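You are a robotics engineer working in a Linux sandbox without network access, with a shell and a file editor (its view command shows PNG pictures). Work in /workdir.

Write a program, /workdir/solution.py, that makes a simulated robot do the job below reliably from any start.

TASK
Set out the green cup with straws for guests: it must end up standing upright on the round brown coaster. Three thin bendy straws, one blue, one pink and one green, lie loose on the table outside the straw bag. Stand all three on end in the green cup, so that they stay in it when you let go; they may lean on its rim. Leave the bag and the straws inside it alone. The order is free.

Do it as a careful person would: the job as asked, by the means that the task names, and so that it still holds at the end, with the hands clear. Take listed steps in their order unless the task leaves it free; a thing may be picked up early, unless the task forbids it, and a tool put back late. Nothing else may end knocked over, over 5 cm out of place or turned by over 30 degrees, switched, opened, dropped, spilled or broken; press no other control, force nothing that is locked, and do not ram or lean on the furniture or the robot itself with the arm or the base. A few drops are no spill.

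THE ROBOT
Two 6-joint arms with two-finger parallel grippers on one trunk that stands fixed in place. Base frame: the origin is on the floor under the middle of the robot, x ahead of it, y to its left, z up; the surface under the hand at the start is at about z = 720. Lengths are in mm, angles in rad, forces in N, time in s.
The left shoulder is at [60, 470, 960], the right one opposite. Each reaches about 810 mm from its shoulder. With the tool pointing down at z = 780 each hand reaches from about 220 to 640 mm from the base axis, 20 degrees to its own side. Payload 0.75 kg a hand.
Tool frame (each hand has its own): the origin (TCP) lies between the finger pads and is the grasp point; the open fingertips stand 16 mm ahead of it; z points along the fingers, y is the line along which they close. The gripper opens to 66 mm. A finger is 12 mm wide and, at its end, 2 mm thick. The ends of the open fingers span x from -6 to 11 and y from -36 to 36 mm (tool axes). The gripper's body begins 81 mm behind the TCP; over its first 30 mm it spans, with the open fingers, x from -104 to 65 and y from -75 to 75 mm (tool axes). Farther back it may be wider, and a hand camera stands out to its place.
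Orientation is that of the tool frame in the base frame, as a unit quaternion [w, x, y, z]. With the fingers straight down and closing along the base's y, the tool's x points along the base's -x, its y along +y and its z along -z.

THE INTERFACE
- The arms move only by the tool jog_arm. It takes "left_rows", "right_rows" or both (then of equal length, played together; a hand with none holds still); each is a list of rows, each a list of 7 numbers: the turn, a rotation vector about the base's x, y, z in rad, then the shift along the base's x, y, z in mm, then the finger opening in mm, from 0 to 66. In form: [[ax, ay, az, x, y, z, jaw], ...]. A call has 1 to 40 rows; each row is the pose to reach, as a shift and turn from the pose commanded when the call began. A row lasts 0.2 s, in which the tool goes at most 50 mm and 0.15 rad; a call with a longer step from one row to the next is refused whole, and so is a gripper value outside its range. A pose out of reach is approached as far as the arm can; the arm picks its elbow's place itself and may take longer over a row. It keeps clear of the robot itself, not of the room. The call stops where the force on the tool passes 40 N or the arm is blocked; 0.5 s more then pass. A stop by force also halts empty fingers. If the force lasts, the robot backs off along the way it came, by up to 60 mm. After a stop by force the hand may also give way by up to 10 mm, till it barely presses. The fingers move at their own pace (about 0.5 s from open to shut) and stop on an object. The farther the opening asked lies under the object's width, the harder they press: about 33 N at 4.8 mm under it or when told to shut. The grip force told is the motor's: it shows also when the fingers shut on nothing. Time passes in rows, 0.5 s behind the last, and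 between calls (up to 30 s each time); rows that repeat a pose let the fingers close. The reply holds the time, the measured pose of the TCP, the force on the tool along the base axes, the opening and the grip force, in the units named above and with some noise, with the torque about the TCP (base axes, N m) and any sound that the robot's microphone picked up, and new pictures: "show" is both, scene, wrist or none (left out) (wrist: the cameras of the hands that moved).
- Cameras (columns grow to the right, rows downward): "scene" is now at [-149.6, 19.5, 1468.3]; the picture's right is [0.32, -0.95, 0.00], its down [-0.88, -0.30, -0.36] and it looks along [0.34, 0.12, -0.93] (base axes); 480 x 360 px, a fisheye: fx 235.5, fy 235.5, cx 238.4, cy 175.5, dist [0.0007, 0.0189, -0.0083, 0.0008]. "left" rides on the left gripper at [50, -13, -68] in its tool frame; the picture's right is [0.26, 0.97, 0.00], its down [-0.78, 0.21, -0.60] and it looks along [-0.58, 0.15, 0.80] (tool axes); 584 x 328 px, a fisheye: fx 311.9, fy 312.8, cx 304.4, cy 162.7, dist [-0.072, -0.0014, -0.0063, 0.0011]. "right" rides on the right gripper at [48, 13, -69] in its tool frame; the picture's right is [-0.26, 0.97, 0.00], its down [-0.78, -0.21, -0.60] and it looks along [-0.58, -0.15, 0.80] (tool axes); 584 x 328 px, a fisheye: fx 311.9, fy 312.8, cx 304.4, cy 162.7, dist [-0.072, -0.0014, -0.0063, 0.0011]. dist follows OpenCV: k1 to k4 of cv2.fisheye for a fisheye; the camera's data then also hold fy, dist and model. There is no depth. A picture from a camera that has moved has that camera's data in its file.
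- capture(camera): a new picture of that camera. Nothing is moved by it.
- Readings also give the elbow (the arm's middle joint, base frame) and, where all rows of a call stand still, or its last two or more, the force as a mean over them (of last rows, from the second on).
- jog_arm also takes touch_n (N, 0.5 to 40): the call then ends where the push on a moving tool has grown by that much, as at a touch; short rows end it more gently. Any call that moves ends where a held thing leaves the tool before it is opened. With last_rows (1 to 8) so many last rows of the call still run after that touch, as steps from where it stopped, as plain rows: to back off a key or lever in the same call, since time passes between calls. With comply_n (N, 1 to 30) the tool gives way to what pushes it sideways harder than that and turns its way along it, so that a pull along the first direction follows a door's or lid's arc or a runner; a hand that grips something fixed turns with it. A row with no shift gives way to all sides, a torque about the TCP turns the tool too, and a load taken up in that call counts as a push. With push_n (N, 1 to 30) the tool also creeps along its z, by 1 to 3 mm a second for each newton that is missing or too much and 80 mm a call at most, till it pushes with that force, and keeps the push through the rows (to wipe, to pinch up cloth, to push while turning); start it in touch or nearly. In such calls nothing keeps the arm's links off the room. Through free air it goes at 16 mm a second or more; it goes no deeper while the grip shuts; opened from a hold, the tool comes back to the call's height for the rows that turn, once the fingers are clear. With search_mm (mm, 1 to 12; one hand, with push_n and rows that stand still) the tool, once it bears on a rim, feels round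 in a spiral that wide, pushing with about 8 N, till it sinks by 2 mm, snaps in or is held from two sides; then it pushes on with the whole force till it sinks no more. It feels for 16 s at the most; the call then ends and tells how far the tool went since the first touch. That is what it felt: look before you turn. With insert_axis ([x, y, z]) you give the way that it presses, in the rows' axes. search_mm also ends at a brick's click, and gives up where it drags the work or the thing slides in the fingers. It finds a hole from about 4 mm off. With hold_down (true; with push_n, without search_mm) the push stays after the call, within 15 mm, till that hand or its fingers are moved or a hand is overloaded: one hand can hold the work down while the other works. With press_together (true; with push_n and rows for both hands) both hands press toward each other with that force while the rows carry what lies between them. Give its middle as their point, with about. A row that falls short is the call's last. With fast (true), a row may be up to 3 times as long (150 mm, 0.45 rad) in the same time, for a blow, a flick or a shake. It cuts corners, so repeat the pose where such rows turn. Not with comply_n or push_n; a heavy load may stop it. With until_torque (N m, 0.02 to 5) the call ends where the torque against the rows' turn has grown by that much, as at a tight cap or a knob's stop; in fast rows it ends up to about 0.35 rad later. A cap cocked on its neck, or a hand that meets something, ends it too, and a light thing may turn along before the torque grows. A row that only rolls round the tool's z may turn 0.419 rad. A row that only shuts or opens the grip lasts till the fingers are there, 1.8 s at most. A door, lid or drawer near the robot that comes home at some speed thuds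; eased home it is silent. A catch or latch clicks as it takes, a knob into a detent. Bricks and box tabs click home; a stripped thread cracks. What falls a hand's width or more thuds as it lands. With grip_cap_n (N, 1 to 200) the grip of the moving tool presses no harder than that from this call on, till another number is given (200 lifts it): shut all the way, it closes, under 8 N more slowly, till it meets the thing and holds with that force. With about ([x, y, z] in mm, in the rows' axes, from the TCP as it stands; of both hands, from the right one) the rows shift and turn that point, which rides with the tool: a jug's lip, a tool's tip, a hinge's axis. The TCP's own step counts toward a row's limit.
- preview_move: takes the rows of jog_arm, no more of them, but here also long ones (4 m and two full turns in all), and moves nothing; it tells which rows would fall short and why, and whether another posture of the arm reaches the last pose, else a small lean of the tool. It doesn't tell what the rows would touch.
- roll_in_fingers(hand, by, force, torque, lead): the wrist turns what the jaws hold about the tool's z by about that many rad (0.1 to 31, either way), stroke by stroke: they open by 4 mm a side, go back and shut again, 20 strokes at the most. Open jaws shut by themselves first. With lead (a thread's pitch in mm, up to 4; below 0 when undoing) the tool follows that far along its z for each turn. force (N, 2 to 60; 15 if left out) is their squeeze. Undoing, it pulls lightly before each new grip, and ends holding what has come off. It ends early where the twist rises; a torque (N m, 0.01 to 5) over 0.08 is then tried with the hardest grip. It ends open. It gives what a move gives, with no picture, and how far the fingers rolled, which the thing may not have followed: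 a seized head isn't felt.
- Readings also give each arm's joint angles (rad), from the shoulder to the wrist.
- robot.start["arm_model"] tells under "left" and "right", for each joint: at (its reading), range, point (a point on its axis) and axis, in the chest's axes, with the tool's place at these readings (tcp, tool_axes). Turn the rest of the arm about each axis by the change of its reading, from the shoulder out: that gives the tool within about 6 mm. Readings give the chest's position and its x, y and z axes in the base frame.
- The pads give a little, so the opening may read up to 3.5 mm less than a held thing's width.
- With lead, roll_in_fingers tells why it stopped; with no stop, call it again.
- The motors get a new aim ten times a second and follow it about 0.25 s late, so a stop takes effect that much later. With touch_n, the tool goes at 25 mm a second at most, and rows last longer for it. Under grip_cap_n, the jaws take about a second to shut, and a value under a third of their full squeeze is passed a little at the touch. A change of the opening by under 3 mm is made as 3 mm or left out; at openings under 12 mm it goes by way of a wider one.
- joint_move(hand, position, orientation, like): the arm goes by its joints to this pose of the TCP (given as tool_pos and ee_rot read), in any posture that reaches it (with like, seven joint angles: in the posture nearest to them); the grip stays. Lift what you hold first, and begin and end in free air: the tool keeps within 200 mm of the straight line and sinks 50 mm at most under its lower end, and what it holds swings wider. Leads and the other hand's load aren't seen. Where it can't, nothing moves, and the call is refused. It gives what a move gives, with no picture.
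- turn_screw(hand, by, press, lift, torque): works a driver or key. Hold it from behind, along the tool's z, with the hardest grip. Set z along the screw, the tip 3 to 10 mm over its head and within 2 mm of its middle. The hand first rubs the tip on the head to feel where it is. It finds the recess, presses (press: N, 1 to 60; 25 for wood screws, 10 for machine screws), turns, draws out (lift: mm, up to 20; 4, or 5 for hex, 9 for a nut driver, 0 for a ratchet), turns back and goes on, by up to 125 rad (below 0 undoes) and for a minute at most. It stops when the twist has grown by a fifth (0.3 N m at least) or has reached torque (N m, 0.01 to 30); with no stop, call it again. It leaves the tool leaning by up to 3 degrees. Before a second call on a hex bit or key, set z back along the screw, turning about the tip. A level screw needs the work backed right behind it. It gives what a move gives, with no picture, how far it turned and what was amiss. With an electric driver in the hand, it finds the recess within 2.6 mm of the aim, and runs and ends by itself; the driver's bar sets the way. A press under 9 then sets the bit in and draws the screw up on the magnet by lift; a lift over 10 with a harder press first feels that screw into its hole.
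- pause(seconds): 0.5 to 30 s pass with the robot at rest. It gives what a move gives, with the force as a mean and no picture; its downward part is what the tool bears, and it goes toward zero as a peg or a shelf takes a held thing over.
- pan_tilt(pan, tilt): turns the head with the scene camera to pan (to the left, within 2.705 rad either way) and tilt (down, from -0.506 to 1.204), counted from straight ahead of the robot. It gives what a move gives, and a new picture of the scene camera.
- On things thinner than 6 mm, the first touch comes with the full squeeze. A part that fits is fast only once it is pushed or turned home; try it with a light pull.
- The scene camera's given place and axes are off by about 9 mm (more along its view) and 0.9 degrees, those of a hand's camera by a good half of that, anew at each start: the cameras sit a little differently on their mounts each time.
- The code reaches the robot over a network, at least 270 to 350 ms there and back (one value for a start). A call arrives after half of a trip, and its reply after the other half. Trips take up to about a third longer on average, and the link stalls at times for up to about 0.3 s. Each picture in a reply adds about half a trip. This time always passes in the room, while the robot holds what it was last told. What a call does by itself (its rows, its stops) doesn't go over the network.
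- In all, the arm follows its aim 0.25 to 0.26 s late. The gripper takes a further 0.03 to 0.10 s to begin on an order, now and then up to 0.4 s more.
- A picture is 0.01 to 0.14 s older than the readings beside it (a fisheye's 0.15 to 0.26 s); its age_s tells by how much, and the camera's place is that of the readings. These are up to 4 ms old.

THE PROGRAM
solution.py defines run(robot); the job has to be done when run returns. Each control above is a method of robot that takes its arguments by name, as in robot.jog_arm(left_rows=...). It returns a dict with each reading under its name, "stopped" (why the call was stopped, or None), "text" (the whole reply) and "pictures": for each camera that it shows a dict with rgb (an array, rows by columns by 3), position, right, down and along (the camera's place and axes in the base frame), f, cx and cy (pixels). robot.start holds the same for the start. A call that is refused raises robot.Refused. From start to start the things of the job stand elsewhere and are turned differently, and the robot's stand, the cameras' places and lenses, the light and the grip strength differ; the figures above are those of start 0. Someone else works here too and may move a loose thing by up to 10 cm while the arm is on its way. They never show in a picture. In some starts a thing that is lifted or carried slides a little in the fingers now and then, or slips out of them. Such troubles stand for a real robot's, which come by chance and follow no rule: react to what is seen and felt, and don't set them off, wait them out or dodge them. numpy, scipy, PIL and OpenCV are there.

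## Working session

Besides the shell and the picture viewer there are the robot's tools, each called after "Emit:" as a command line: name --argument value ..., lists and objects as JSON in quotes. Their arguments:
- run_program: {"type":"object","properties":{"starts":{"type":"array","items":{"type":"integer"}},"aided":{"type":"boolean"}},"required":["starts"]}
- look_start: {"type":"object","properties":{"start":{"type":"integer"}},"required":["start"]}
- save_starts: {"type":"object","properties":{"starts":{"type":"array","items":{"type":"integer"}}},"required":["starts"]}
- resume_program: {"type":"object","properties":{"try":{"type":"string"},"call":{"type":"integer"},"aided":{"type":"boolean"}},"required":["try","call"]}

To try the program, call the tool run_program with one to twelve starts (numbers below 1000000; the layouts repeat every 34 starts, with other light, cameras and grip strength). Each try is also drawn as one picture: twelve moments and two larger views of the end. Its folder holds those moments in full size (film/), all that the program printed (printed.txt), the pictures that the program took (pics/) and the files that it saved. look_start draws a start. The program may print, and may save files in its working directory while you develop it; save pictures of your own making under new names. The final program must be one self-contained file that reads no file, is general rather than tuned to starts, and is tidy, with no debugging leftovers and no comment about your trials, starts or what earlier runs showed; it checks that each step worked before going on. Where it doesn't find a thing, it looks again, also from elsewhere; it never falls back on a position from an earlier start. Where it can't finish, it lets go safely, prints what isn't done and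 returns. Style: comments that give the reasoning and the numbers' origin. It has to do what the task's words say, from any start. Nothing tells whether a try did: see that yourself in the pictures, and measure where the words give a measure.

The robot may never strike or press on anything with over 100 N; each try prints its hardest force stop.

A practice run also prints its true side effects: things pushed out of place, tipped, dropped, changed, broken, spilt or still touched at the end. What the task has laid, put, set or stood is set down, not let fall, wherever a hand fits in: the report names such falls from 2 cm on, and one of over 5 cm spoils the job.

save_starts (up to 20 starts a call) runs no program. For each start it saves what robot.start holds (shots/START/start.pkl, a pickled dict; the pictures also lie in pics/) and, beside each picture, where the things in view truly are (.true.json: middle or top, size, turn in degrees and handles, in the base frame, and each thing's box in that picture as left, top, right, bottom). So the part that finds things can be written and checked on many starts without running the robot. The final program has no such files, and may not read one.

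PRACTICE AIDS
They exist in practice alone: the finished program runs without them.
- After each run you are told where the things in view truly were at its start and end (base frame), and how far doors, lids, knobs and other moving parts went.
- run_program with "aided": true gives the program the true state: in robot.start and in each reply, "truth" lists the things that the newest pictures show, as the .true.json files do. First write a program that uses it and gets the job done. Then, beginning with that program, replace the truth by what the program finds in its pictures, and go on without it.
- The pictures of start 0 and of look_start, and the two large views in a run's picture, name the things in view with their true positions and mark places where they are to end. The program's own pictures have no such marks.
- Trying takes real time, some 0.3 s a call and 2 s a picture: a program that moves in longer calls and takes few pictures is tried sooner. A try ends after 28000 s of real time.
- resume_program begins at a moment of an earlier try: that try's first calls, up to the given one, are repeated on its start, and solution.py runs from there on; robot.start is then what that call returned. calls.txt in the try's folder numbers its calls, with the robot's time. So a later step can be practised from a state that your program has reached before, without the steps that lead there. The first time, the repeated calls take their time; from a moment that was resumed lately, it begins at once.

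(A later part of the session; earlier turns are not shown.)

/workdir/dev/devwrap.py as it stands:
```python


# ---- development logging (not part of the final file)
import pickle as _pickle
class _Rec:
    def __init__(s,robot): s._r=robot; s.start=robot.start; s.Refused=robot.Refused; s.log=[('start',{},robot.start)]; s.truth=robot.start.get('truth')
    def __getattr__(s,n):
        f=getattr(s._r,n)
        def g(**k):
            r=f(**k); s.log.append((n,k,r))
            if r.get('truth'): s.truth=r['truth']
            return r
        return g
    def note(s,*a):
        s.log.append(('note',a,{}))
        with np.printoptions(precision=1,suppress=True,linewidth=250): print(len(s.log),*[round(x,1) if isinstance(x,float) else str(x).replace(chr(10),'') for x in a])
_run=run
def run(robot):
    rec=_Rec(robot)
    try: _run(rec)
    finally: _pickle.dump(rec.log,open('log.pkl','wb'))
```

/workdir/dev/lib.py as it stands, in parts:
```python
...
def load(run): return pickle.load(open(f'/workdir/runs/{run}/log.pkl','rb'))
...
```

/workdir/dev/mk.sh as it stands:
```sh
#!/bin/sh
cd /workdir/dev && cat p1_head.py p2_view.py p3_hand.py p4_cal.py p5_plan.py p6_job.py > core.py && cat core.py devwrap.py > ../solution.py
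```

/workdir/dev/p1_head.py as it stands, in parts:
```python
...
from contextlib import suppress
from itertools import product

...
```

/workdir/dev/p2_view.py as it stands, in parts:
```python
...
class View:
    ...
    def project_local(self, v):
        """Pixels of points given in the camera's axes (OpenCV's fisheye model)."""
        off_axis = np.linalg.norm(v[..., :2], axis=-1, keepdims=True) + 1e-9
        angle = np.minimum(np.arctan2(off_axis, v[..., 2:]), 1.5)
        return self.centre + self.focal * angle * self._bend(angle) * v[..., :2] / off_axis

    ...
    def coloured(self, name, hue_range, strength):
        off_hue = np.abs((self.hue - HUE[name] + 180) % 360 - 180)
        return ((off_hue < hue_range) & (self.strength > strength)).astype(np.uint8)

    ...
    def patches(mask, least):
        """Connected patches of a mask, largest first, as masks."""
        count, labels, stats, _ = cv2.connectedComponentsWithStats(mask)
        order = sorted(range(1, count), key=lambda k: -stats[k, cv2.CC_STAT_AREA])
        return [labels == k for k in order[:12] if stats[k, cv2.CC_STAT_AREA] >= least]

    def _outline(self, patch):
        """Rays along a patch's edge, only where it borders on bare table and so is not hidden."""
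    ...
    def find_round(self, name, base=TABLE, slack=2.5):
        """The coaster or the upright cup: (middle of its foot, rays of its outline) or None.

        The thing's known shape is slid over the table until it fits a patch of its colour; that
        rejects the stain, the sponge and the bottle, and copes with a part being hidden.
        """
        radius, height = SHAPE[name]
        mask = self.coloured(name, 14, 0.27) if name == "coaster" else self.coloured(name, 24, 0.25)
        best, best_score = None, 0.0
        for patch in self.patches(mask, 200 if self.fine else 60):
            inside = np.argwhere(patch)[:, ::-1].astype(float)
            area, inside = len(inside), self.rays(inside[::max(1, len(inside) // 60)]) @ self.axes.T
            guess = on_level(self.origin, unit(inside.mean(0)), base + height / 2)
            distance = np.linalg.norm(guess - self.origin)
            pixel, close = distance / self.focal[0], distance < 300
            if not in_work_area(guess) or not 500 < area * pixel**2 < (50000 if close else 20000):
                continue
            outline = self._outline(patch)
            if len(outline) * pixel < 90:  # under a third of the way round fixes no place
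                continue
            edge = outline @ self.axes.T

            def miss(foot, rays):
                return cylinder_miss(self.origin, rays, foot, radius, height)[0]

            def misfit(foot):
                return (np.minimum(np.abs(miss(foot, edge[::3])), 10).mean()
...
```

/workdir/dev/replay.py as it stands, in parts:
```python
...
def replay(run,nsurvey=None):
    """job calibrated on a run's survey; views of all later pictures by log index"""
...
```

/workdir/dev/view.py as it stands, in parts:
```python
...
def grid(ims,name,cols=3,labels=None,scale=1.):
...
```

Emit:
run_program --starts '[17,16,12]'

```text
start 17: the program ran to its end; ended at 499 s after 235 calls; force stops 0; side effects: none; picture: runs/027_start17/film.png
truly, at the start (base frame, mm): green straw cup middle [393.0, 209.0, 772.0], turned 49.0 degrees; coaster middle [449.0, -97.0, 723.0], turned -71.0 degrees; short bendy straw middle [280.0, 234.0, 723.0], turned -91.0 degrees; green cup top [399.0, 205.0, 724.0], turned 49.0 degrees; short bendy straw middle [241.0, -53.0, 723.0], turned -18.0 degrees; short bendy straw middle [238.0, -190.0, 723.0], turned -90.0 degrees; near loop of the green cup middle [403.0, 158.0, 793.0], turned to 0.0 degrees (shut 0.0, open 160.0); tumbler middle [488.0, -300.0, 766.0], turned -90.0 degrees; tumbler middle [598.0, -290.0, 766.0], turned -90.0 degrees; straw bag middle [654.0, 332.0, 731.0]
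truly, at the end (base frame, mm): green straw cup middle [439.0, -96.0, 778.0], turned 61.0 degrees; coaster middle [449.0, -97.0, 723.0], turned -71.0 degrees; short bendy straw middle [470.0, -90.0, 811.0], turned -3.0 degrees; green cup top [447.0, -99.0, 730.0], turned 61.0 degrees; short bendy straw middle [471.0, -104.0, 815.0], turned 26.0 degrees; short bendy straw middle [463.0, -118.0, 811.0], turned 154.0 degrees; teaspoon middle [468.0, -420.0, 727.0], turned -10.0 degrees; tumbler middle [488.0, -300.0, 766.0], turned -90.0 degrees; water jug middle [588.0, -550.0, 825.0], turned -110.0 degrees; sponge middle [458.0, -670.0, 736.0]; tumbler middle [603.0, -390.0, 766.0], turned -90.0 degrees; lid middle [608.0, -710.0, 998.0], turned -90.0 degrees; tumbler middle [598.0, -290.0, 766.0], turned -90.0 degrees; lid middle [518.0, -800.0, 951.0], turned -90.0 degrees
truly, parts that move: near loop of the green cup turns from 0 (shut) to 160 (open) degrees: 0 at the start, 0 to 1.3 on the way, 1.3 at the end; far loop of the green cup turns from 0 (shut) to 160 (open) degrees: 0 at the start, 0 to 0.1 on the way, 0.1 at the end
66 rim l [0.8 3.1] [ 0.1 -2. ] [ 2.9 -1.1 -1.1]
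77 down 4.6 [ 0.3 -0.2 -0.6]
82 centre True True [-0.1  3.7]
93 inspect 3.0 2 [ 449.2 -103.4] 0 3
103 pinch blue l 25 [0. 0.]  [-0.3 -2.7]
106 touch -0.5
117 held 0.5 -1.1 6.2 0.8
126 over 0.0 True 0.1 [-0.4  1. ]
140 inspect 2.5 2 [ 449.3 -103.5] 1 2
152 pinch pink r 25 [0. 0.]  [ 1.1 -0.5]
155 touch -0.3
165 RUB 12.2 12.0
178 held 1.2 -3.7 6.2 0.8
187 over 30.0 True 2.2 [-1.   0.1]
203 inspect 2.9 2 [ 449.3 -103.4] 2 1
214 pinch green r 25 [ 15. -12.]  [0.4 1.2]
217 touch 2.2
230 held -1.2 -3.2 6.2 0.9
238 over -30.0 True 1.2 [-2.3  1.8]
253 inspect 2.7 2 [ 449.6 -103.1] 3 0
Done.

start 16: the program ran to its end; ended at 618 s after 301 calls; force stops 0; side effects: none; picture: runs/027_start16/film.png
truly, at the start (base frame, mm): green straw cup middle [534.0, 92.0, 772.0], turned 146.0 degrees; coaster middle [566.0, -119.0, 723.0], turned -123.0 degrees; short bendy straw middle [394.0, 219.0, 723.0], turned 81.0 degrees; short bendy straw middle [225.0, -176.0, 723.0], turned 82.0 degrees; short bendy straw middle [472.0, -261.0, 723.0], turned -178.0 degrees; far loop of the green cup middle [491.0, 89.0, 793.0], turned to 0.0 degrees (shut 0.0, open 160.0)
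truly, at the end (base frame, mm): green straw cup middle [560.0, -125.0, 778.0], turned 164.0 degrees; coaster middle [566.0, -119.0, 723.0], turned -123.0 degrees; short bendy straw middle [558.0, -95.0, 810.0], turned 96.0 degrees; short bendy straw middle [585.0, -128.0, 812.0], turned 4.0 degrees; short bendy straw middle [580.0, -100.0, 812.0], turned 16.0 degrees; far loop of the green cup middle [520.0, -142.0, 799.0], turned to 1.4 degrees (shut 0.0, open 160.0)
truly, parts that move: far loop of the green cup turns from 0 (shut) to 160 (open) degrees: 0 at the start, 0 to 2.6 on the way, 1.4 at the end; near loop of the green cup turns from 0 (shut) to 160 (open) degrees: 0 at the start, 0 to 12 on the way, 9 at the end
67 rim l [-9.2  2.8] [1.6 0.3] [-0.5  0.6  0.1]
76 down 3.4 [ 3.6  1.  -0.8]
89 inspect 180.9 2 [429.    1.2] 0 3
Setback: the cup is not under the hand any more
113 inspect 180.2 2 [429.    1.2] 0 3
126 rim r [-4.3 -5.4] [0.6 0.5] [-1.4  0.4  0.1]
136 down 3.4 [ 0.6  0.3 -0.3]
142 centre True True [ -6.3 -11.2]
151 down 3.4 [1.5 1.5 2.7]
155 centre True True [-3.7 -3.2]
164 down 3.0 [1.1 1.1 4.4]
178 inspect 5.5 2 [ 565.8 -111. ] 0 3
190 pinch green r 25 [0. 0.]  [-0.7  0. ]
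193 touch 0.4
203 held 0.7 0.7 6.1 1.1
212 over 30.0 True -0.3 [ 1.5 -5.1]
226 inspect 5.1 2 [ 565.6 -111.1] 1 2
235 pinch blue l 25 [30.  0.]  [-0.4  1. ]
238 touch 0.3
248 held 1.5 -1.6 6.1 0.4
258 over 90.0 True -0.1 [ 1.6 -4. ]
273 inspect 5.2 2 [ 566.4 -110. ] 2 1
283 pinch pink r 25 [ 15. -12.]  [ 0.1 -0.2]
286 touch 3.1
300 held -0.5 -1.6 6.5 0.7
310 over 0.0 True 0.6 [ 1.4 -5.1]
325 inspect 4.6 2 [ 567.  -109.9] 3 0
Done.

start 12: the program ran to its end; ended at 635 s after 299 calls; force stops 0; side effects: none; picture: runs/027_start12/film.png
truly, at the start (base frame, mm): green straw cup middle [543.0, 174.0, 772.0], turned 114.0 degrees; coaster middle [598.0, -167.0, 723.0], turned -40.0 degrees; short bendy straw middle [387.0, 104.0, 723.0], turned 42.0 degrees; short bendy straw middle [330.0, -157.0, 723.0], turned 109.0 degrees; short bendy straw middle [378.0, -240.0, 723.0], turned -90.0 degrees; far loop of the green cup middle [504.0, 194.0, 793.0], turned to 0.0 degrees (shut 0.0, open 160.0); tumbler middle [628.0, -350.0, 766.0], turned -90.0 degrees
truly, at the end (base frame, mm): green straw cup middle [594.0, -171.0, 778.0], turned 107.0 degrees; coaster middle [598.0, -167.0, 723.0], turned -41.0 degrees; short bendy straw middle [596.0, -144.0, 811.0], turned -100.0 degrees; short bendy straw middle [627.0, -157.0, 814.0], turned 36.0 degrees; short bendy straw middle [620.0, -181.0, 810.0], turned 147.0 degrees; tumbler middle [628.0, -350.0, 766.0], turned -90.0 degrees; teaspoon middle [608.0, -470.0, 727.0], turned -10.0 degrees; far loop of the green cup middle [558.0, -146.0, 799.0], turned to 1.8 degrees (shut 0.0, open 160.0)
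truly, parts that move: far loop of the green cup turns from 0 (shut) to 160 (open) degrees: 0 at the start, 0 to 2.7 on the way, 1.8 at the end; near loop of the green cup turns from 0 (shut) to 160 (open) degrees: 0 at the start, 0 to 4.8 on the way, 4.6 at the end
Setback: the cup is not under the hand any more
77 inspect 407.9 1 [506.9 232.1] 0 3
90 rim l [-2.   2.4] [0.8 0. ] [-1.4  2.6  0.5]
101 down 2.2 [ 0.4 -1.4  1. ]
113 inspect 233.7 2 [428.8   0. ] 0 3
126 rim r [-4.  -0.2] [0.9 0.9] [ 0.1 -0.9 -1.7]
136 down 2.6 [ 5.5 -1.3  5.1]
142 centre True True [-17.2   4. ]
153 down 2.6 [2.6 0.1 4.3]
157 centre True True [-2.1  0.2]
168 inspect 2.8 2 [ 598.2 -167.9] 0 3
179 pinch pink r 25 [0. 0.]  [0.3 0.5]
183 touch -0.6
193 held 0.5 1.7 6.4 0.6
204 over 30.0 True -0.2 [ 0.8 -1.8]
219 inspect 2.5 2 [ 597.7 -167.9] 1 2
229 pinch green r 25 [15.  0.]  [-0.1  0.3]
232 touch 0.4
243 held 0.6 -1.6 6.4 0.6
251 over -30.0 True 0.8 [-0.2  0.5]
268 inspect 2.4 2 [ 597.4 -167.9] 2 1
280 pinch blue r 25 [15.  0.]  [-1.3 -0.4]
284 touch -1.0
296 held 0.9 2.3 6.4 0.7
306 over 90.0 True 0.1 [-0.6 -0. ]
321 inspect 2.3 2 [ 596.5 -167.7] 3 0
Done.
```

```bash
cd /workdir/dev; cat > q.py <<'E'
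exec(open('/workdir/dev/replay.py').read().split("if __name__")[0])
L=load('027_start16'); idx=[i for i,x in enumerate(L) if x[0]=='capture' and 89<i<126]; print(idx)
L2=load('027_start12'); idx2=[i for i,x in enumerate(L2) if x[0]=='capture' and 52<i<70]; print(idx2)
ims=[];lab=[]
for LL,ii in ((L,idx[:2]+idx[-2:]),(L2,idx2[:2])):
  for i in ii:
    for cam,p in LL[i][2]['pictures'].items(): ims.append(p['rgb']); lab.append(f'{i} {cam}')
grid(ims,'../m0.png',2,lab,.8)
E
python3 q.py
```

```text
[94, 100, 108, 110, 111, 118, 122]
[53, 59, 63]
```

View /workdir/m0.png

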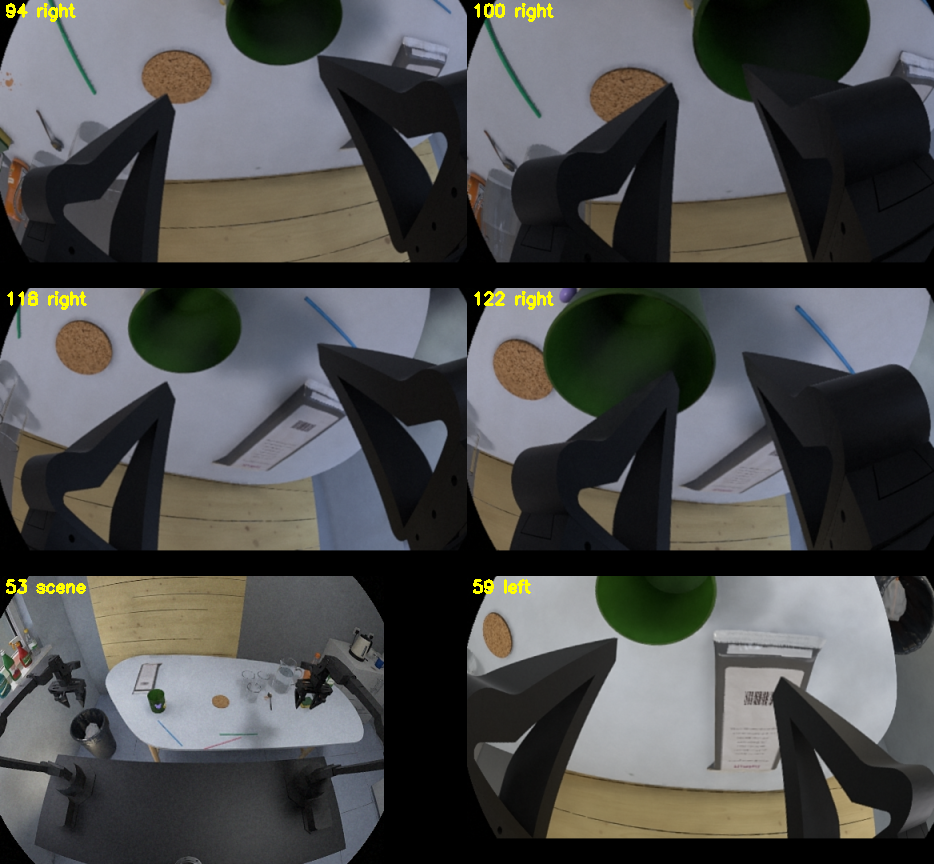

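View /workdir/runs/027_start16/film.png

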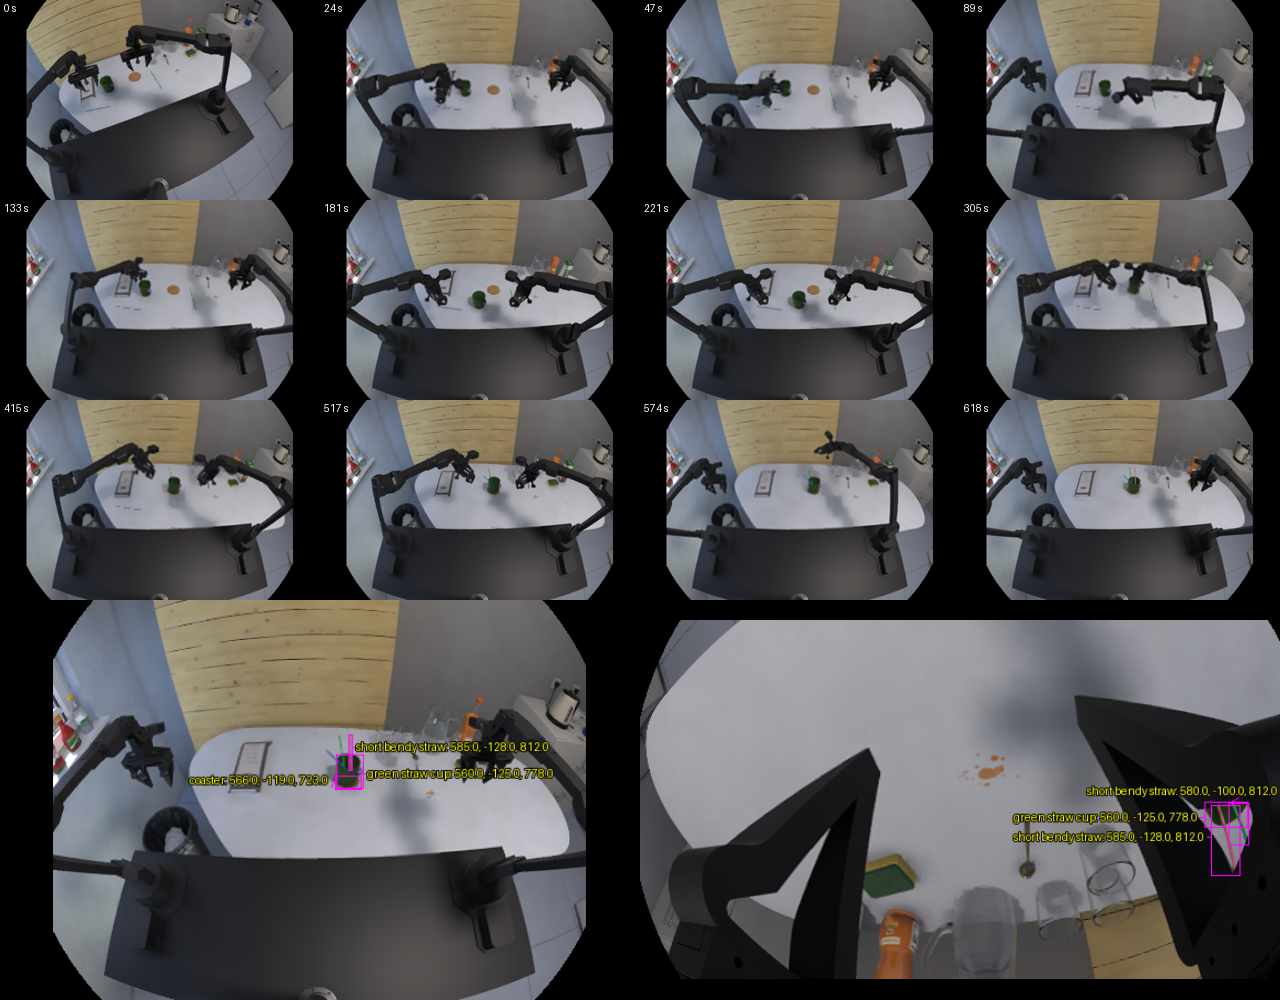

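```bash
cd /workdir/dev; cat > q.py <<'E'
exec(open('/workdir/dev/replay.py').read().split("if __name__")[0])
L,j,view,idx,views=replay('027_start16')
ims=[]
for i in (94,100,122):
    v=view(i); print(i,v.find_round('cup') and v.find_round('cup')[0])
    m=v.coloured('cup',24,.25); im=L[i][2]['pictures'][v.camera]['rgb'].copy()
    im[m>0]=(0,255,0); im[v.bare>0]//=2; im[v.bare>0,2]=255
    for p in v.patches(m,200):
        o=v._outline(p); print(p.sum(),len(o))
        for x,y in v.project_local(o).astype(int): im[max(0,y-1):y+1,max(0,x-1):x+1]=(255,0,0)
    ims.append(im)
grid(ims,'../m0.png',3,['94','100','122'],.8)
E
python3 q.py
```

```text
94 [425.07  -5.31 720.  ]
7423 211
100 None
6863 142
3578 96
122 [425.25  -3.72 720.  ]
23100 233
```

View /workdir/m0.png

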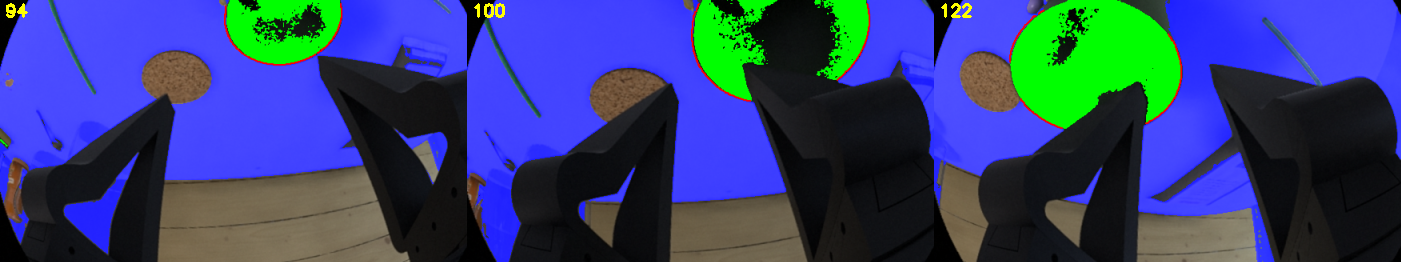

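```bash
cd /workdir/dev; python3 - <<'E'
def sub(f,a,b,n=1):
    s=open(f).read(); assert s.count(a)==n,(f,a,s.count(a)); open(f,'w').write(s.replace(a,b))
sub('p2_view.py','''        for patch in self.patches(mask, 200 if self.fine else 60):
            inside = np.argwhere(patch)[:, ::-1].astype(float)
''','''        patches = self.patches(mask, 200 if self.fine else 60)
        # A finger, a straw or the dark inside of the cup may cut the thing's patch in two.
        for group in [*combinations(patches, 1), *combinations(patches[:3], 2)]:
            inside = np.argwhere(np.any(group, axis=0))[:, ::-1].astype(float)
''')
sub('p2_view.py','''            outline = self._outline(patch)
''','''            outline = np.vstack([self._outline(patch) for patch in group])
''')
sub('p1_head.py','from itertools import product','from itertools import combinations, product')
s=open('devwrap.py').read()
s=s.replace("""        with np.printoptions(precision=1,suppress=True,linewidth=250): print(len(s.log),*[round(x,1) if isinstance(x,float) else str(x).replace(chr(10),'') for x in a])
""","")
open('devwrap.py','w').write(s)
open('notes.py','w').write('''import pickle,sys,glob,numpy as np
np.set_printoptions(precision=1,suppress=True,linewidth=250)
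def notes(run,kinds=None):
    L=pickle.load(open(f'/workdir/runs/{run}/log.pkl','rb'))
    return [(i,k) for i,(n,k,r) in enumerate(L) if n=='note' and (not kinds or k[0] in kinds)]
def fmt(k): return ' '.join(str(round(x,1) if isinstance(x,float) else x).replace(chr(10),'') for x in k)
if __name__=='__main__':
    for d in sorted(glob.glob(f'/workdir/runs/{sys.argv[1]}*')):
        run=d.split('/')[-1]
        if len(sys.argv)>2 and sys.argv[2]=='brief':
            N=notes(run); g=lambda n:[k for i,k in N if k[0]==n]
            print(run[4:],'centre',[round(float(np.linalg.norm(k[3]))) for k in g('centre')],'off',[round(k[-5]) for k in g('inspect')],'touch',[round(k[1]) for k in g('touch')],'roll',[round(k[4][1]) for k in g('pinch')],'rub',len(g('RUB')),'w',[k[3] for k in g('held')],'piv',[round(k[3]) if k[2] else None for k in g('over')])
        else:
            print(run)
            for i,k in notes(run,sys.argv[2:]): print(' ',i,fmt(k))
''')
E
./mk.sh; cat > q.py <<'E'
exec(open('/workdir/dev/replay.py').read().split("if __name__")[0])
t=time.time();L,j,view,idx,views=replay('027_start16'); print(time.time()-t)
for i in (94,100,122):
    v=view(i); t=time.time(); f=v.find_round('cup'); print(i,f and f[0],time.time()-t)
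E
python3 q.py; python3 replay.py 027_start16 027_start12; python3 notes.py 027 brief
```

```text
5.048340559005737
94 [424.82  -5.32 720.  ] 0.02400660514831543
100 [425.79  -5.44 720.  ] 0.029744625091552734
122 [425.09  -3.83 720.  ] 0.025151491165161133
027_start16
s    9   3    4   5 |l    6   3    4   3 |l    -       6   2 |l    3   4    6   5 |l    5  -0    7   5 |l    6   2    -    |l    5   3    6   4 |r    5   4    3   2 |r    7   5    -    |r    4   2    -    |r    3   5    5   1 |r    7   4    5   2 |r    5   4    5   1 |s    -       4   5 |
027_start12
s   -5   0   -3   0 |l   -4  -0   -4   1 |l   -3  -1    -    |l    -      -2   1 |l   -4  -0   -3   2 |l    -       -    |l   -4  -0   -3   2 |r   -4   4   -3   0 |r    -      -3   1 |r   -5   1    -    |r    -      -3   0 |r    -       -    |r   -3   4   -4   1 |s   -0   1   -3   0 |
start12 centre [18, 2] off [408, 234, 3, 3, 2, 2] touch [-1, 0, -1] roll [0, 0, 0] rub 0 w [6.4, 6.4, 6.4] piv [0, 1, 0]
start16 centre [13, 5] off [181, 180, 5, 5, 5, 5] touch [0, 0, 3] roll [0, 0, -12] rub 0 w [6.1, 6.1, 6.5] piv [0, 0, 1]
start17 centre [4] off [3, 3, 3, 3] touch [0, 0, 2] roll [0, 0, -12] rub 1 w [6.2, 6.2, 6.2] piv [0, 2, 1]
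```

Emit:
run_program --starts '[22,10,13,20,33,0,5,28,4,30,7,19]'

```text
start 22: the program ran to its end; ended at 577 s after 278 calls; force stops 0; side effects: none; picture: runs/028_start22/film.png
truly, at the start (base frame, mm): green straw cup middle [637.0, 153.0, 772.0], turned -90.0 degrees; coaster middle [490.0, -72.0, 723.0], turned 42.0 degrees; short bendy straw middle [361.0, 208.0, 723.0], turned -133.0 degrees; green cup top [629.0, 152.0, 724.0], turned -90.0 degrees; short bendy straw middle [261.0, -191.0, 723.0], turned -77.0 degrees; short bendy straw middle [486.0, -181.0, 723.0], turned 172.0 degrees; tumbler middle [637.0, -250.0, 766.0], turned -90.0 degrees
truly, at the end (base frame, mm): green straw cup middle [497.0, -75.0, 778.0], turned -116.0 degrees; coaster middle [490.0, -72.0, 723.0], turned 42.0 degrees; short bendy straw middle [496.0, -50.0, 810.0], turned 70.0 degrees; short bendy straw middle [508.0, -92.0, 812.0], turned -16.0 degrees; short bendy straw middle [514.0, -64.0, 812.0], turned -8.0 degrees
truly, parts that move: near loop of the green cup turns from 0 (shut) to 160 (open) degrees: 0 at the start, 0 to 2.6 on the way, 2.5 at the end; far loop of the green cup turns from 0 (shut) to 160 (open) degrees: 0 at the start, 0 to 3.7 on the way, 1.2 at the end
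Done.

start 10: the program ran to its end; ended at 536 s after 243 calls; force stops 0; side effects: none; picture: runs/028_start10/film.png
truly, at the start (base frame, mm): green straw cup middle [625.0, 225.0, 772.0], turned -23.0 degrees; coaster middle [562.0, 40.0, 723.0], turned -106.0 degrees; short bendy straw middle [339.0, 210.0, 723.0], turned 29.0 degrees; green cup top [623.0, 218.0, 724.0], turned -23.0 degrees; short bendy straw middle [301.0, -104.0, 723.0], turned -100.0 degrees; short bendy straw middle [331.0, -90.0, 723.0], turned -90.0 degrees; near loop of the green cup middle [580.0, 199.0, 793.0], turned to 0.0 degrees (shut 0.0, open 160.0); tumbler middle [581.0, -200.0, 766.0], turned -90.0 degrees; teaspoon middle [561.0, -320.0, 727.0], turned -10.0 degrees; straw bag middle [755.0, 432.0, 731.0]
truly, at the end (base frame, mm): green straw cup middle [565.0, 43.0, 778.0], turned -53.0 degrees; coaster middle [562.0, 40.0, 723.0], turned -106.0 degrees; short bendy straw middle [579.0, 50.0, 811.0], turned 49.0 degrees; green cup top [559.0, 37.0, 730.0], turned -53.0 degrees; short bendy straw middle [557.0, 12.0, 811.0], turned 109.0 degrees; short bendy straw middle [578.0, 21.0, 811.0], turned -20.0 degrees; sponge middle [551.0, -570.0, 736.0]; teaspoon middle [561.0, -320.0, 727.0], turned -10.0 degrees; lid middle [701.0, -610.0, 998.0], turned -90.0 degrees; water jug middle [681.0, -450.0, 825.0], turned -110.0 degrees
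truly, parts that move: near loop of the green cup turns from 0 (shut) to 160 (open) degrees: 0 at the start, 0 to 0.8 on the way, 0.6 at the end; far loop of the green cup turns from 0 (shut) to 160 (open) degrees: 0 at the start, 0 to 2.1 on the way, 2.1 at the end
Setback: the cup is not under the hand any more
Done.

start 13: the program ran to its end; ended at 485 s after 232 calls; force stops 0; side effects: none; picture: runs/028_start13/film.png
truly, at the start (base frame, mm): green straw cup middle [706.0, 224.0, 772.0], turned -39.0 degrees; coaster middle [524.0, 13.0, 723.0], turned 175.0 degrees; short bendy straw middle [326.0, 211.0, 723.0], turned -130.0 degrees; short bendy straw middle [270.0, -144.0, 723.0], turned -95.0 degrees; short bendy straw middle [308.0, -140.0, 723.0], turned -90.0 degrees; tumbler middle [558.0, -250.0, 766.0], turned -90.0 degrees; near loop of the green cup middle [655.0, 211.0, 793.0], turned to 0.0 degrees (shut 0.0, open 160.0); tumbler middle [668.0, -240.0, 766.0], turned -90.0 degrees; teaspoon middle [538.0, -370.0, 727.0], turned -10.0 degrees
truly, at the end (base frame, mm): green straw cup middle [528.0, 15.0, 778.0], turned -55.0 degrees; coaster middle [524.0, 13.0, 723.0], turned 175.0 degrees; short bendy straw middle [531.0, 34.0, 812.0], turned -123.0 degrees; short bendy straw middle [507.0, 28.0, 810.0], turned -64.0 degrees; short bendy straw middle [537.0, -13.0, 813.0], turned -22.0 degrees; teaspoon middle [538.0, -370.0, 727.0], turned -10.0 degrees; sponge middle [528.0, -620.0, 736.0]; tumbler middle [558.0, -250.0, 766.0], turned -90.0 degrees; water jug middle [658.0, -500.0, 825.0], turned -110.0 degrees; lid middle [678.0, -660.0, 998.0], turned -90.0 degrees
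truly, parts that move: near loop of the green cup turns from 0 (shut) to 160 (open) degrees: 0 at the start, 0 to 0.1 on the way, 0.1 at the end
Done.

start 20: the program ran to its end; ended at 545 s after 264 calls; force stops 0; side effects: none; picture: runs/028_start20/film.png
truly, at the start (base frame, mm): green straw cup middle [520.0, 122.0, 772.0], turned 15.0 degrees; coaster middle [457.0, -94.0, 723.0], turned -101.0 degrees; short bendy straw middle [308.0, 78.0, 723.0], turned 128.0 degrees; short bendy straw middle [286.0, -141.0, 723.0], turned 82.0 degrees; short bendy straw middle [261.0, -240.0, 723.0], turned -90.0 degrees; tumbler middle [511.0, -350.0, 766.0], turned -90.0 degrees; tumbler middle [621.0, -340.0, 766.0], turned -90.0 degrees; straw bag middle [654.0, 282.0, 731.0]; teaspoon middle [491.0, -470.0, 727.0], turned -10.0 degrees; tumbler middle [626.0, -440.0, 766.0], turned -90.0 degrees
truly, at the end (base frame, mm): green straw cup middle [445.0, -96.0, 778.0], turned 45.0 degrees; coaster middle [457.0, -94.0, 723.0], turned -101.0 degrees; short bendy straw middle [462.0, -77.0, 812.0], turned -117.0 degrees; green cup top [452.0, -101.0, 730.0], turned 45.0 degrees; short bendy straw middle [478.0, -108.0, 813.0], turned 17.0 degrees; short bendy straw middle [464.0, -122.0, 811.0], turned 145.0 degrees; tumbler middle [511.0, -350.0, 766.0], turned -90.0 degrees; teaspoon middle [491.0, -470.0, 727.0], turned -10.0 degrees; water jug middle [611.0, -600.0, 825.0], turned -110.0 degrees; tumbler middle [626.0, -440.0, 766.0], turned -90.0 degrees; tumbler middle [621.0, -340.0, 766.0], turned -90.0 degrees
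truly, parts that move: near loop of the green cup turns from 0 (shut) to 160 (open) degrees: 0 at the start, 0 to 1.1 on the way, 1.1 at the end; far loop of the green cup turns from 0 (shut) to 160 (open) degrees: 0 at the start, 0 to 0.2 on the way, 0 at the end
Setback: the cup is not under the hand any more
Done.

start 33: the program ran to its end; ended at 565 s after 281 calls; force stops 0; side effects: none; picture: runs/028_start33/film.png
truly, at the start (base frame, mm): green straw cup middle [588.0, 116.0, 772.0], turned 176.0 degrees; coaster middle [519.0, -56.0, 723.0], turned 180.0 degrees; short bendy straw middle [237.0, 181.0, 723.0], turned -161.0 degrees; green cup top [587.0, 124.0, 724.0], turned 176.0 degrees; short bendy straw middle [264.0, -224.0, 723.0], turned 78.0 degrees; short bendy straw middle [303.0, -190.0, 723.0], turned -90.0 degrees; tumbler middle [553.0, -300.0, 766.0], turned -90.0 degrees; far loop of the green cup middle [552.0, 92.0, 793.0], turned to 0.0 degrees (shut 0.0, open 160.0); tumbler middle [663.0, -290.0, 766.0], turned -90.0 degrees; teaspoon middle [533.0, -420.0, 727.0], turned -10.0 degrees; tumbler middle [668.0, -390.0, 766.0], turned -90.0 degrees
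truly, at the end (base frame, mm): green straw cup middle [512.0, -65.0, 778.0], turned 146.0 degrees; coaster middle [519.0, -57.0, 723.0], turned 180.0 degrees; short bendy straw middle [535.0, -45.0, 811.0], turned -129.0 degrees; green cup top [516.0, -59.0, 730.0], turned 146.0 degrees; short bendy straw middle [518.0, -85.0, 812.0], turned -56.0 degrees; short bendy straw middle [537.0, -71.0, 811.0], turned -10.0 degrees; teaspoon middle [533.0, -420.0, 727.0], turned -10.0 degrees; tumbler middle [553.0, -300.0, 766.0], turned -90.0 degrees; water jug middle [653.0, -550.0, 825.0], turned -110.0 degrees; sponge middle [523.0, -670.0, 736.0]
truly, parts that move: far loop of the green cup turns from 0 (shut) to 160 (open) degrees: 0 at the start, 0 to 3.4 on the way, 2.3 at the end; near loop of the green cup turns from 0 (shut) to 160 (open) degrees: 0 at the start, 0 to 4.8 on the way, 2.8 at the end
Done.

start 0: the program ran to its end; ended at 504 s after 239 calls; force stops 0; side effects: none; picture: runs/028_start0/film.png
truly, at the start (base frame, mm): green straw cup middle [542.0, 290.0, 772.0], turned 172.0 degrees; coaster middle [505.0, 38.0, 723.0], turned -45.0 degrees; short bendy straw middle [315.0, 69.0, 723.0], turned -62.0 degrees; green cup top [542.0, 298.0, 724.0], turned 172.0 degrees; short bendy straw middle [465.0, -227.0, 723.0], turned 124.0 degrees; short bendy straw middle [540.0, -153.0, 723.0], turned -45.0 degrees; far loop of the green cup middle [505.0, 268.0, 793.0], turned to 0.0 degrees (shut 0.0, open 160.0); straw bag middle [440.0, 485.0, 731.0]
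truly, at the end (base frame, mm): green straw cup middle [505.0, 35.0, 778.0], turned 173.0 degrees; coaster middle [505.0, 38.0, 723.0], turned -45.0 degrees; short bendy straw middle [530.0, 41.0, 811.0], turned 167.0 degrees; green cup top [505.0, 43.0, 730.0], turned 173.0 degrees; short bendy straw middle [489.0, 21.0, 812.0], turned 87.0 degrees; short bendy straw middle [510.0, 67.0, 811.0], turned -118.0 degrees; straw bag middle [440.0, 485.0, 731.0]
truly, parts that move: far loop of the green cup turns from 0 (shut) to 160 (open) degrees: 0 at the start, 0 to 2.5 on the way, 2.1 at the end; near loop of the green cup turns from 0 (shut) to 160 (open) degrees: 0 at the start, 0 to 2.6 on the way, 2.6 at the end
Done.

start 5: the program ran to its end; ended at 507 s after 243 calls; force stops 0; side effects: none; picture: runs/028_start5/film.png
truly, at the start (base frame, mm): green straw cup middle [353.0, 147.0, 772.0], turned -43.0 degrees; coaster middle [590.0, 45.0, 723.0], turned 27.0 degrees; short bendy straw middle [253.0, 58.0, 723.0], turned 126.0 degrees; green cup top [349.0, 141.0, 724.0], turned -43.0 degrees; short bendy straw middle [373.0, -135.0, 723.0], turned 136.0 degrees; short bendy straw middle [511.0, -182.0, 723.0], turned -45.0 degrees; near loop of the green cup middle [301.0, 138.0, 793.0], turned to 0.0 degrees (shut 0.0, open 160.0); straw bag middle [440.0, 485.0, 731.0]
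truly, at the end (base frame, mm): green straw cup middle [598.0, 48.0, 778.0], turned -54.0 degrees; coaster middle [590.0, 45.0, 723.0], turned 27.0 degrees; short bendy straw middle [614.0, 49.0, 810.0], turned -169.0 degrees; short bendy straw middle [586.0, 13.0, 815.0], turned -61.0 degrees; short bendy straw middle [569.0, 40.0, 810.0], turned -6.0 degrees; straw bag middle [440.0, 485.0, 731.0]
truly, parts that move: near loop of the green cup turns from 0 (shut) to 160 (open) degrees: 0 at the start, 0 to 1.5 on the way, 1.4 at the end; far loop of the green cup turns from 0 (shut) to 160 (open) degrees: 0 at the start, 0 to 6.3 on the way, 6.1 at the end
Done.

start 28: the program ran to its end; ended at 591 s after 270 calls; force stops 0; side effects: none; picture: runs/028_start28/film.png
truly, at the start (base frame, mm): green straw cup middle [616.0, 182.0, 772.0], turned 62.0 degrees; coaster middle [595.0, -109.0, 723.0], turned 90.0 degrees; short bendy straw middle [416.0, 87.0, 723.0], turned -57.0 degrees; green cup top [623.0, 180.0, 724.0], turned 62.0 degrees; short bendy straw middle [365.0, -199.0, 723.0], turned -44.0 degrees; short bendy straw middle [534.0, -299.0, 723.0], turned -50.0 degrees; tumbler middle [670.0, -346.0, 766.0], turned -90.0 degrees; teaspoon middle [650.0, -466.0, 727.0], turned -10.0 degrees; washing-up liquid middle [450.0, 1177.0, 1092.0], turned 0.0 degrees; tumbler middle [780.0, -336.0, 766.0], turned -90.0 degrees; spray bottle middle [310.0, 1177.0, 1115.0], turned 0.0 degrees
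truly, at the end (base frame, mm): green straw cup middle [590.0, -102.0, 778.0], turned 25.0 degrees; coaster middle [595.0, -109.0, 723.0], turned 90.0 degrees; short bendy straw middle [579.0, -88.0, 811.0], turned -78.0 degrees; short bendy straw middle [617.0, -100.0, 811.0], turned -177.0 degrees; short bendy straw middle [618.0, -91.0, 813.0], turned 178.0 degrees
truly, parts that move: far loop of the green cup turns from 0 (shut) to 160 (open) degrees: 0 at the start, 0 to 0.7 on the way, 0.4 at the end; near loop of the green cup turns from 0 (shut) to 160 (open) degrees: 0 at the start, 0 to 2.5 on the way, 2.4 at the end
Done.

start 4: the program ran to its end; ended at 492 s after 223 calls; force stops 0; side effects: none; picture: runs/028_start4/film.png
truly, at the start (base frame, mm): green straw cup middle [717.0, 252.0, 772.0], turned 77.0 degrees; coaster middle [501.0, 156.0, 723.0], turned 94.0 degrees; short bendy straw middle [293.0, 176.0, 723.0], turned -93.0 degrees; green cup top [725.0, 251.0, 724.0], turned 77.0 degrees; short bendy straw middle [241.0, -8.0, 723.0], turned -100.0 degrees; short bendy straw middle [432.0, -183.0, 723.0], turned 93.0 degrees; far loop of the green cup middle [699.0, 290.0, 793.0], turned to 0.0 degrees (shut 0.0, open 160.0); tumbler middle [700.0, -200.0, 766.0], turned -90.0 degrees; straw bag middle [655.0, 432.0, 731.0]; teaspoon middle [680.0, -320.0, 727.0], turned -10.0 degrees
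truly, at the end (base frame, mm): green straw cup middle [486.0, 160.0, 778.0], turned 31.0 degrees; coaster middle [501.0, 156.0, 723.0], turned 94.0 degrees; short bendy straw middle [516.0, 145.0, 812.0], turned 133.0 degrees; green cup top [491.0, 154.0, 730.0], turned 31.0 degrees; short bendy straw middle [515.0, 163.0, 812.0], turned 172.0 degrees; short bendy straw middle [494.0, 129.0, 812.0], turned 90.0 degrees; far loop of the green cup middle [501.0, 200.0, 799.0], turned to 0.6 degrees (shut 0.0, open 160.0); near loop of the green cup middle [480.0, 107.0, 799.0], turned to 2.1 degrees (shut 0.0, open 160.0)
truly, parts that move: far loop of the green cup turns from 0 (shut) to 160 (open) degrees: 0 at the start, 0 to 0.6 on the way, 0.6 at the end; near loop of the green cup turns from 0 (shut) to 160 (open) degrees: 0 at the start, 0 to 2.8 on the way, 2.1 at the end
Done.

start 30: the program ran to its end; ended at 580 s after 269 calls; force stops 0; side effects: none; picture: runs/028_start30/film.png
truly, at the start (base frame, mm): green straw cup middle [581.0, 165.0, 772.0], turned 169.0 degrees; coaster middle [502.0, -20.0, 723.0], turned -124.0 degrees; short bendy straw middle [371.0, 122.0, 723.0], turned 145.0 degrees; short bendy straw middle [229.0, -84.0, 723.0], turned 104.0 degrees; short bendy straw middle [283.0, -140.0, 723.0], turned -90.0 degrees; far loop of the green cup middle [543.0, 145.0, 793.0], turned to 0.0 degrees (shut 0.0, open 160.0); tumbler middle [533.0, -250.0, 766.0], turned -90.0 degrees; tumbler middle [643.0, -240.0, 766.0], turned -90.0 degrees; teaspoon middle [513.0, -370.0, 727.0], turned -10.0 degrees
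truly, at the end (base frame, mm): green straw cup middle [499.0, -31.0, 778.0], turned -161.0 degrees; coaster middle [502.0, -20.0, 723.0], turned -124.0 degrees; short bendy straw middle [486.0, -47.0, 811.0], turned -134.0 degrees; green cup top [496.0, -24.0, 730.0], turned -161.0 degrees; short bendy straw middle [517.0, -34.0, 810.0], turned 147.0 degrees; short bendy straw middle [520.0, -9.0, 813.0], turned -113.0 degrees; teaspoon middle [513.0, -370.0, 727.0], turned -10.0 degrees; tumbler middle [533.0, -250.0, 766.0], turned -90.0 degrees; water jug middle [633.0, -500.0, 825.0], turned -110.0 degrees; sponge middle [503.0, -620.0, 736.0]; lid middle [653.0, -660.0, 998.0], turned -90.0 degrees; lid middle [563.0, -750.0, 951.0], turned -90.0 degrees
truly, parts that move: far loop of the green cup turns from 0 (shut) to 160 (open) degrees: 0 at the start, 0 to 1.1 on the way, 1.1 at the end; near loop of the green cup turns from 0 (shut) to 160 (open) degrees: 0 at the start, 0 to 0.3 on the way, 0.3 at the end
Setback: the pink straw is not seen under the hand
Setback: the pink straw is not seen under the hand
Done.

start 7: the program ran to its end; ended at 506 s after 238 calls; force stops 0; side effects: none; picture: runs/028_start7/film.png
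truly, at the start (base frame, mm): green straw cup middle [627.0, 308.0, 772.0], turned 55.0 degrees; coaster middle [542.0, 147.0, 723.0], turned -119.0 degrees; short bendy straw middle [284.0, 291.0, 723.0], turned -103.0 degrees; short bendy straw middle [238.0, -14.0, 723.0], turned -114.0 degrees; short bendy straw middle [454.0, -20.0, 723.0], turned -163.0 degrees; tumbler middle [576.0, -150.0, 766.0], turned -90.0 degrees; far loop of the green cup middle [625.0, 352.0, 793.0], turned to 0.0 degrees (shut 0.0, open 160.0); near loop of the green cup middle [643.0, 258.0, 793.0], turned to 0.0 degrees (shut 0.0, open 160.0); teaspoon middle [556.0, -270.0, 727.0], turned -10.0 degrees
truly, at the end (base frame, mm): green straw cup middle [533.0, 149.0, 778.0], turned 60.0 degrees; coaster middle [542.0, 147.0, 723.0], turned -119.0 degrees; short bendy straw middle [565.0, 144.0, 815.0], turned -146.0 degrees; green cup top [540.0, 147.0, 730.0], turned 60.0 degrees; short bendy straw middle [565.0, 160.0, 813.0], turned 175.0 degrees; short bendy straw middle [552.0, 126.0, 810.0], turned -67.0 degrees; lid middle [606.0, -650.0, 951.0], turned -90.0 degrees; sponge middle [546.0, -520.0, 736.0]; far loop of the green cup middle [527.0, 193.0, 799.0], turned to 3.9 degrees (shut 0.0, open 160.0); lid middle [696.0, -560.0, 998.0], turned -90.0 degrees; juice carton middle [606.0, -650.0, 836.0], turned -90.0 degrees; teaspoon middle [556.0, -270.0, 727.0], turned -10.0 degrees; water jug middle [676.0, -400.0, 825.0], turned -110.0 degrees
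truly, parts that move: far loop of the green cup turns from 0 (shut) to 160 (open) degrees: 0 at the start, 0 to 4.1 on the way, 3.9 at the end; near loop of the green cup turns from 0 (shut) to 160 (open) degrees: 0 at the start, 0 to 1.3 on the way, 1.1 at the end
Done.

start 19: the program ran to its end; ended at 551 s after 272 calls; force stops 0; side effects: none; picture: runs/028_start19/film.png
truly, at the start (base frame, mm): green straw cup middle [395.0, 181.0, 772.0], turned 82.0 degrees; coaster middle [465.0, -100.0, 723.0], turned 43.0 degrees; short bendy straw middle [235.0, 202.0, 723.0], turned -54.0 degrees; green cup top [403.0, 181.0, 724.0], turned 82.0 degrees; short bendy straw middle [232.0, -118.0, 723.0], turned 70.0 degrees; short bendy straw middle [278.0, -190.0, 723.0], turned -90.0 degrees; far loop of the green cup middle [374.0, 218.0, 793.0], turned to 0.0 degrees (shut 0.0, open 160.0); near loop of the green cup middle [432.0, 144.0, 793.0], turned to 0.0 degrees (shut 0.0, open 160.0); tumbler middle [528.0, -300.0, 766.0], turned -90.0 degrees; tumbler middle [638.0, -290.0, 766.0], turned -90.0 degrees
truly, at the end (base frame, mm): green straw cup middle [473.0, -109.0, 778.0], turned -141.0 degrees; coaster middle [466.0, -100.0, 723.0], turned 43.0 degrees; short bendy straw middle [481.0, -83.0, 811.0], turned 32.0 degrees; green cup top [467.0, -104.0, 730.0], turned -141.0 degrees; short bendy straw middle [493.0, -108.0, 811.0], turned 17.0 degrees; short bendy straw middle [477.0, -124.0, 810.0], turned 116.0 degrees; teaspoon middle [508.0, -420.0, 727.0], turned -10.0 degrees; tumbler middle [528.0, -300.0, 766.0], turned -90.0 degrees; water jug middle [628.0, -550.0, 825.0], turned -110.0 degrees; sponge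 middle [498.0, -670.0, 736.0]
truly, parts that move: far loop of the green cup turns from 0 (shut) to 160 (open) degrees: 0 at the start, 0 to 2 on the way, 1.6 at the end; near loop of the green cup turns from 0 (shut) to 160 (open) degrees: 0 at the start, 0 to 1.3 on the way, 1.3 at the end
Done.
```

```bash
cd /workdir/dev; python3 notes.py 028 brief; python3 notes.py 028_start30; python3 notes.py 028_start4 rim down centre inspect;  python3 notes.py 028_start20 rim down centre inspect
```

```text
start0 centre [9, 6] off [4, 4, 4, 4] touch [0, 0, 0] roll [0, 0, 4] rub 0 w [6.1, 6.1, 6.1] piv [0, 0, 0]
start10 centre [3] off [100, 4, 4, 4, 4] touch [1, 3, 1] roll [0, 4, 0] rub 0 w [6.3, 6.3, 6.3] piv [0, 0, -1]
start13 centre [6, 2] off [3, 3, 3, 3] touch [0, 1, 1] roll [0, 0, 0] rub 0 w [6.2, 6.2, 6.2] piv [0, 0, 0]
start19 centre [4, 5, 5, 1] off [12, 3, 3, 3, 3] touch [2, 2, 0] roll [0, 0, 0] rub 0 w [6.2, 6.2, 6.2] piv [0, 0, 0]
start20 centre [4] off [197, 9, 9, 9, 9] touch [0, 1, 0] roll [0, -4, -4] rub 3 w [6.5, 6.1, 6.5] piv [1, 2, -1]
start22 centre [9, 13, 1] off [10, 1, 0, 0, 0] touch [0, 1, 0] roll [0, 0, 0] rub 1 w [6.3, 6.3, 6.3] piv [0, 0, 1]
start28 centre [13, 4] off [237, 2, 2, 1, 2] touch [0, 0, -1] roll [0, 0, 0] rub 0 w [6.3, 7.0, 6.3] piv [0, 1, 1]
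start30 centre [0] off [9, 9, 9, 8, 8, 7] touch [1, 1, 2] roll [0, 0, 4] rub 0 w [6.2, 6.2, 6.2] piv [0, -1, 1]
start33 centre [26, 13, 6] off [19, 3, 3, 3, 3] touch [0, 1, 0] roll [0, 4, 0] rub 0 w [6.3, 6.3, 6.6] piv [0, -1, 1]
start4 centre [3] off [5, 5, 10, 10] touch [0, 1, 0] roll [0, -4, 0] rub 0 w [6.2, 6.3, 6.2] piv [0, 0, 0]
start5 centre [3] off [3, 3, 3, 3] touch [-1, 2, 2] roll [0, 0, 0] rub 2 w [6.2, 6.2, 6.2] piv [0, 1, 0]
start7 centre [8, 2] off [1, 2, 2, 1] touch [3, 2, 6] roll [0, 0, -8] rub 0 w [6.2, 6.2, 6.2] piv [0, -1, -1]
028_start30
  64 rim l [-2.4  2. ] [-0.7 -0.7] [-0.3  2.1  1.7]
  76 down 4.6 [ 0.2 -2.5  0.8]
  81 centre False True [0. 0.]
  94 inspect 8.8 2 [502.2 -28.9] 0 3
  104 pinch green r 25 [15.  0.]  [0.  0.1]
  107 touch 1.2
  118 held 0.7 0.0 6.2 0.7
  128 over 0.0 True 0.0 [1.3 0.8]
  142 inspect 9.4 2 [502.  -28.7] 1 2
  151 pinch blue l 25 [0. 0.]  [-4.1  3.5]
  154 touch 1.1
  165 held 1.2 0.9 6.2 1.2
  172 over -90.0 True -0.5 [ 0.7 -1.5]
  186 inspect 8.5 2 [501.7 -28. ] 2 1
  208 inspect 8.1 2 [501.5 -27.9] 2 1
  230 inspect 8.3 2 [501.6 -27.9] 2 1
  240 pinch pink r 25 [30.  4.]  [ 0.6 -0.2]
  243 touch 1.7
  254 held 0.9 0.8 6.2 0.4
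  262 over -30.0 True 0.9 [ 1.7 -1.3]
  287 inspect 6.7 2 [496.1 -24.1] 3 0
028_start4
  64 rim l [-3.1  0.3] [ 1.4 -2.1] [2.2 1.3 0.2]
  74 down 4.2 [ 0.6 -3.   3.5]
  81 centre True True [-2.5 -0.1]
  92 inspect 5.1 2 [499.7 152.2] 0 3
  142 inspect 4.9 2 [499.7 152.4] 1 2
  188 inspect 10.2 2 [492.  154.5] 2 1
  239 inspect 10.4 2 [492.9 153.5] 3 0
028_start20
  73 inspect 197.4 1 [450.3 105.5] 0 3
  86 rim l [1.3 4.2] [-2.1 -2. ] [0.1 2.3 2.3]
  93 down 5.0 [-1.1 -3.5  2.1]
  98 centre True True [1.2 3.6]
  109 inspect 8.7 2 [ 450.3 -100.6] 0 3
  166 inspect 9.1 2 [ 449.9 -100.6] 1 2
  214 inspect 8.8 2 [448.9 -99.4] 2 1
  284 inspect 9.3 2 [448.9 -99.4] 3 0
```

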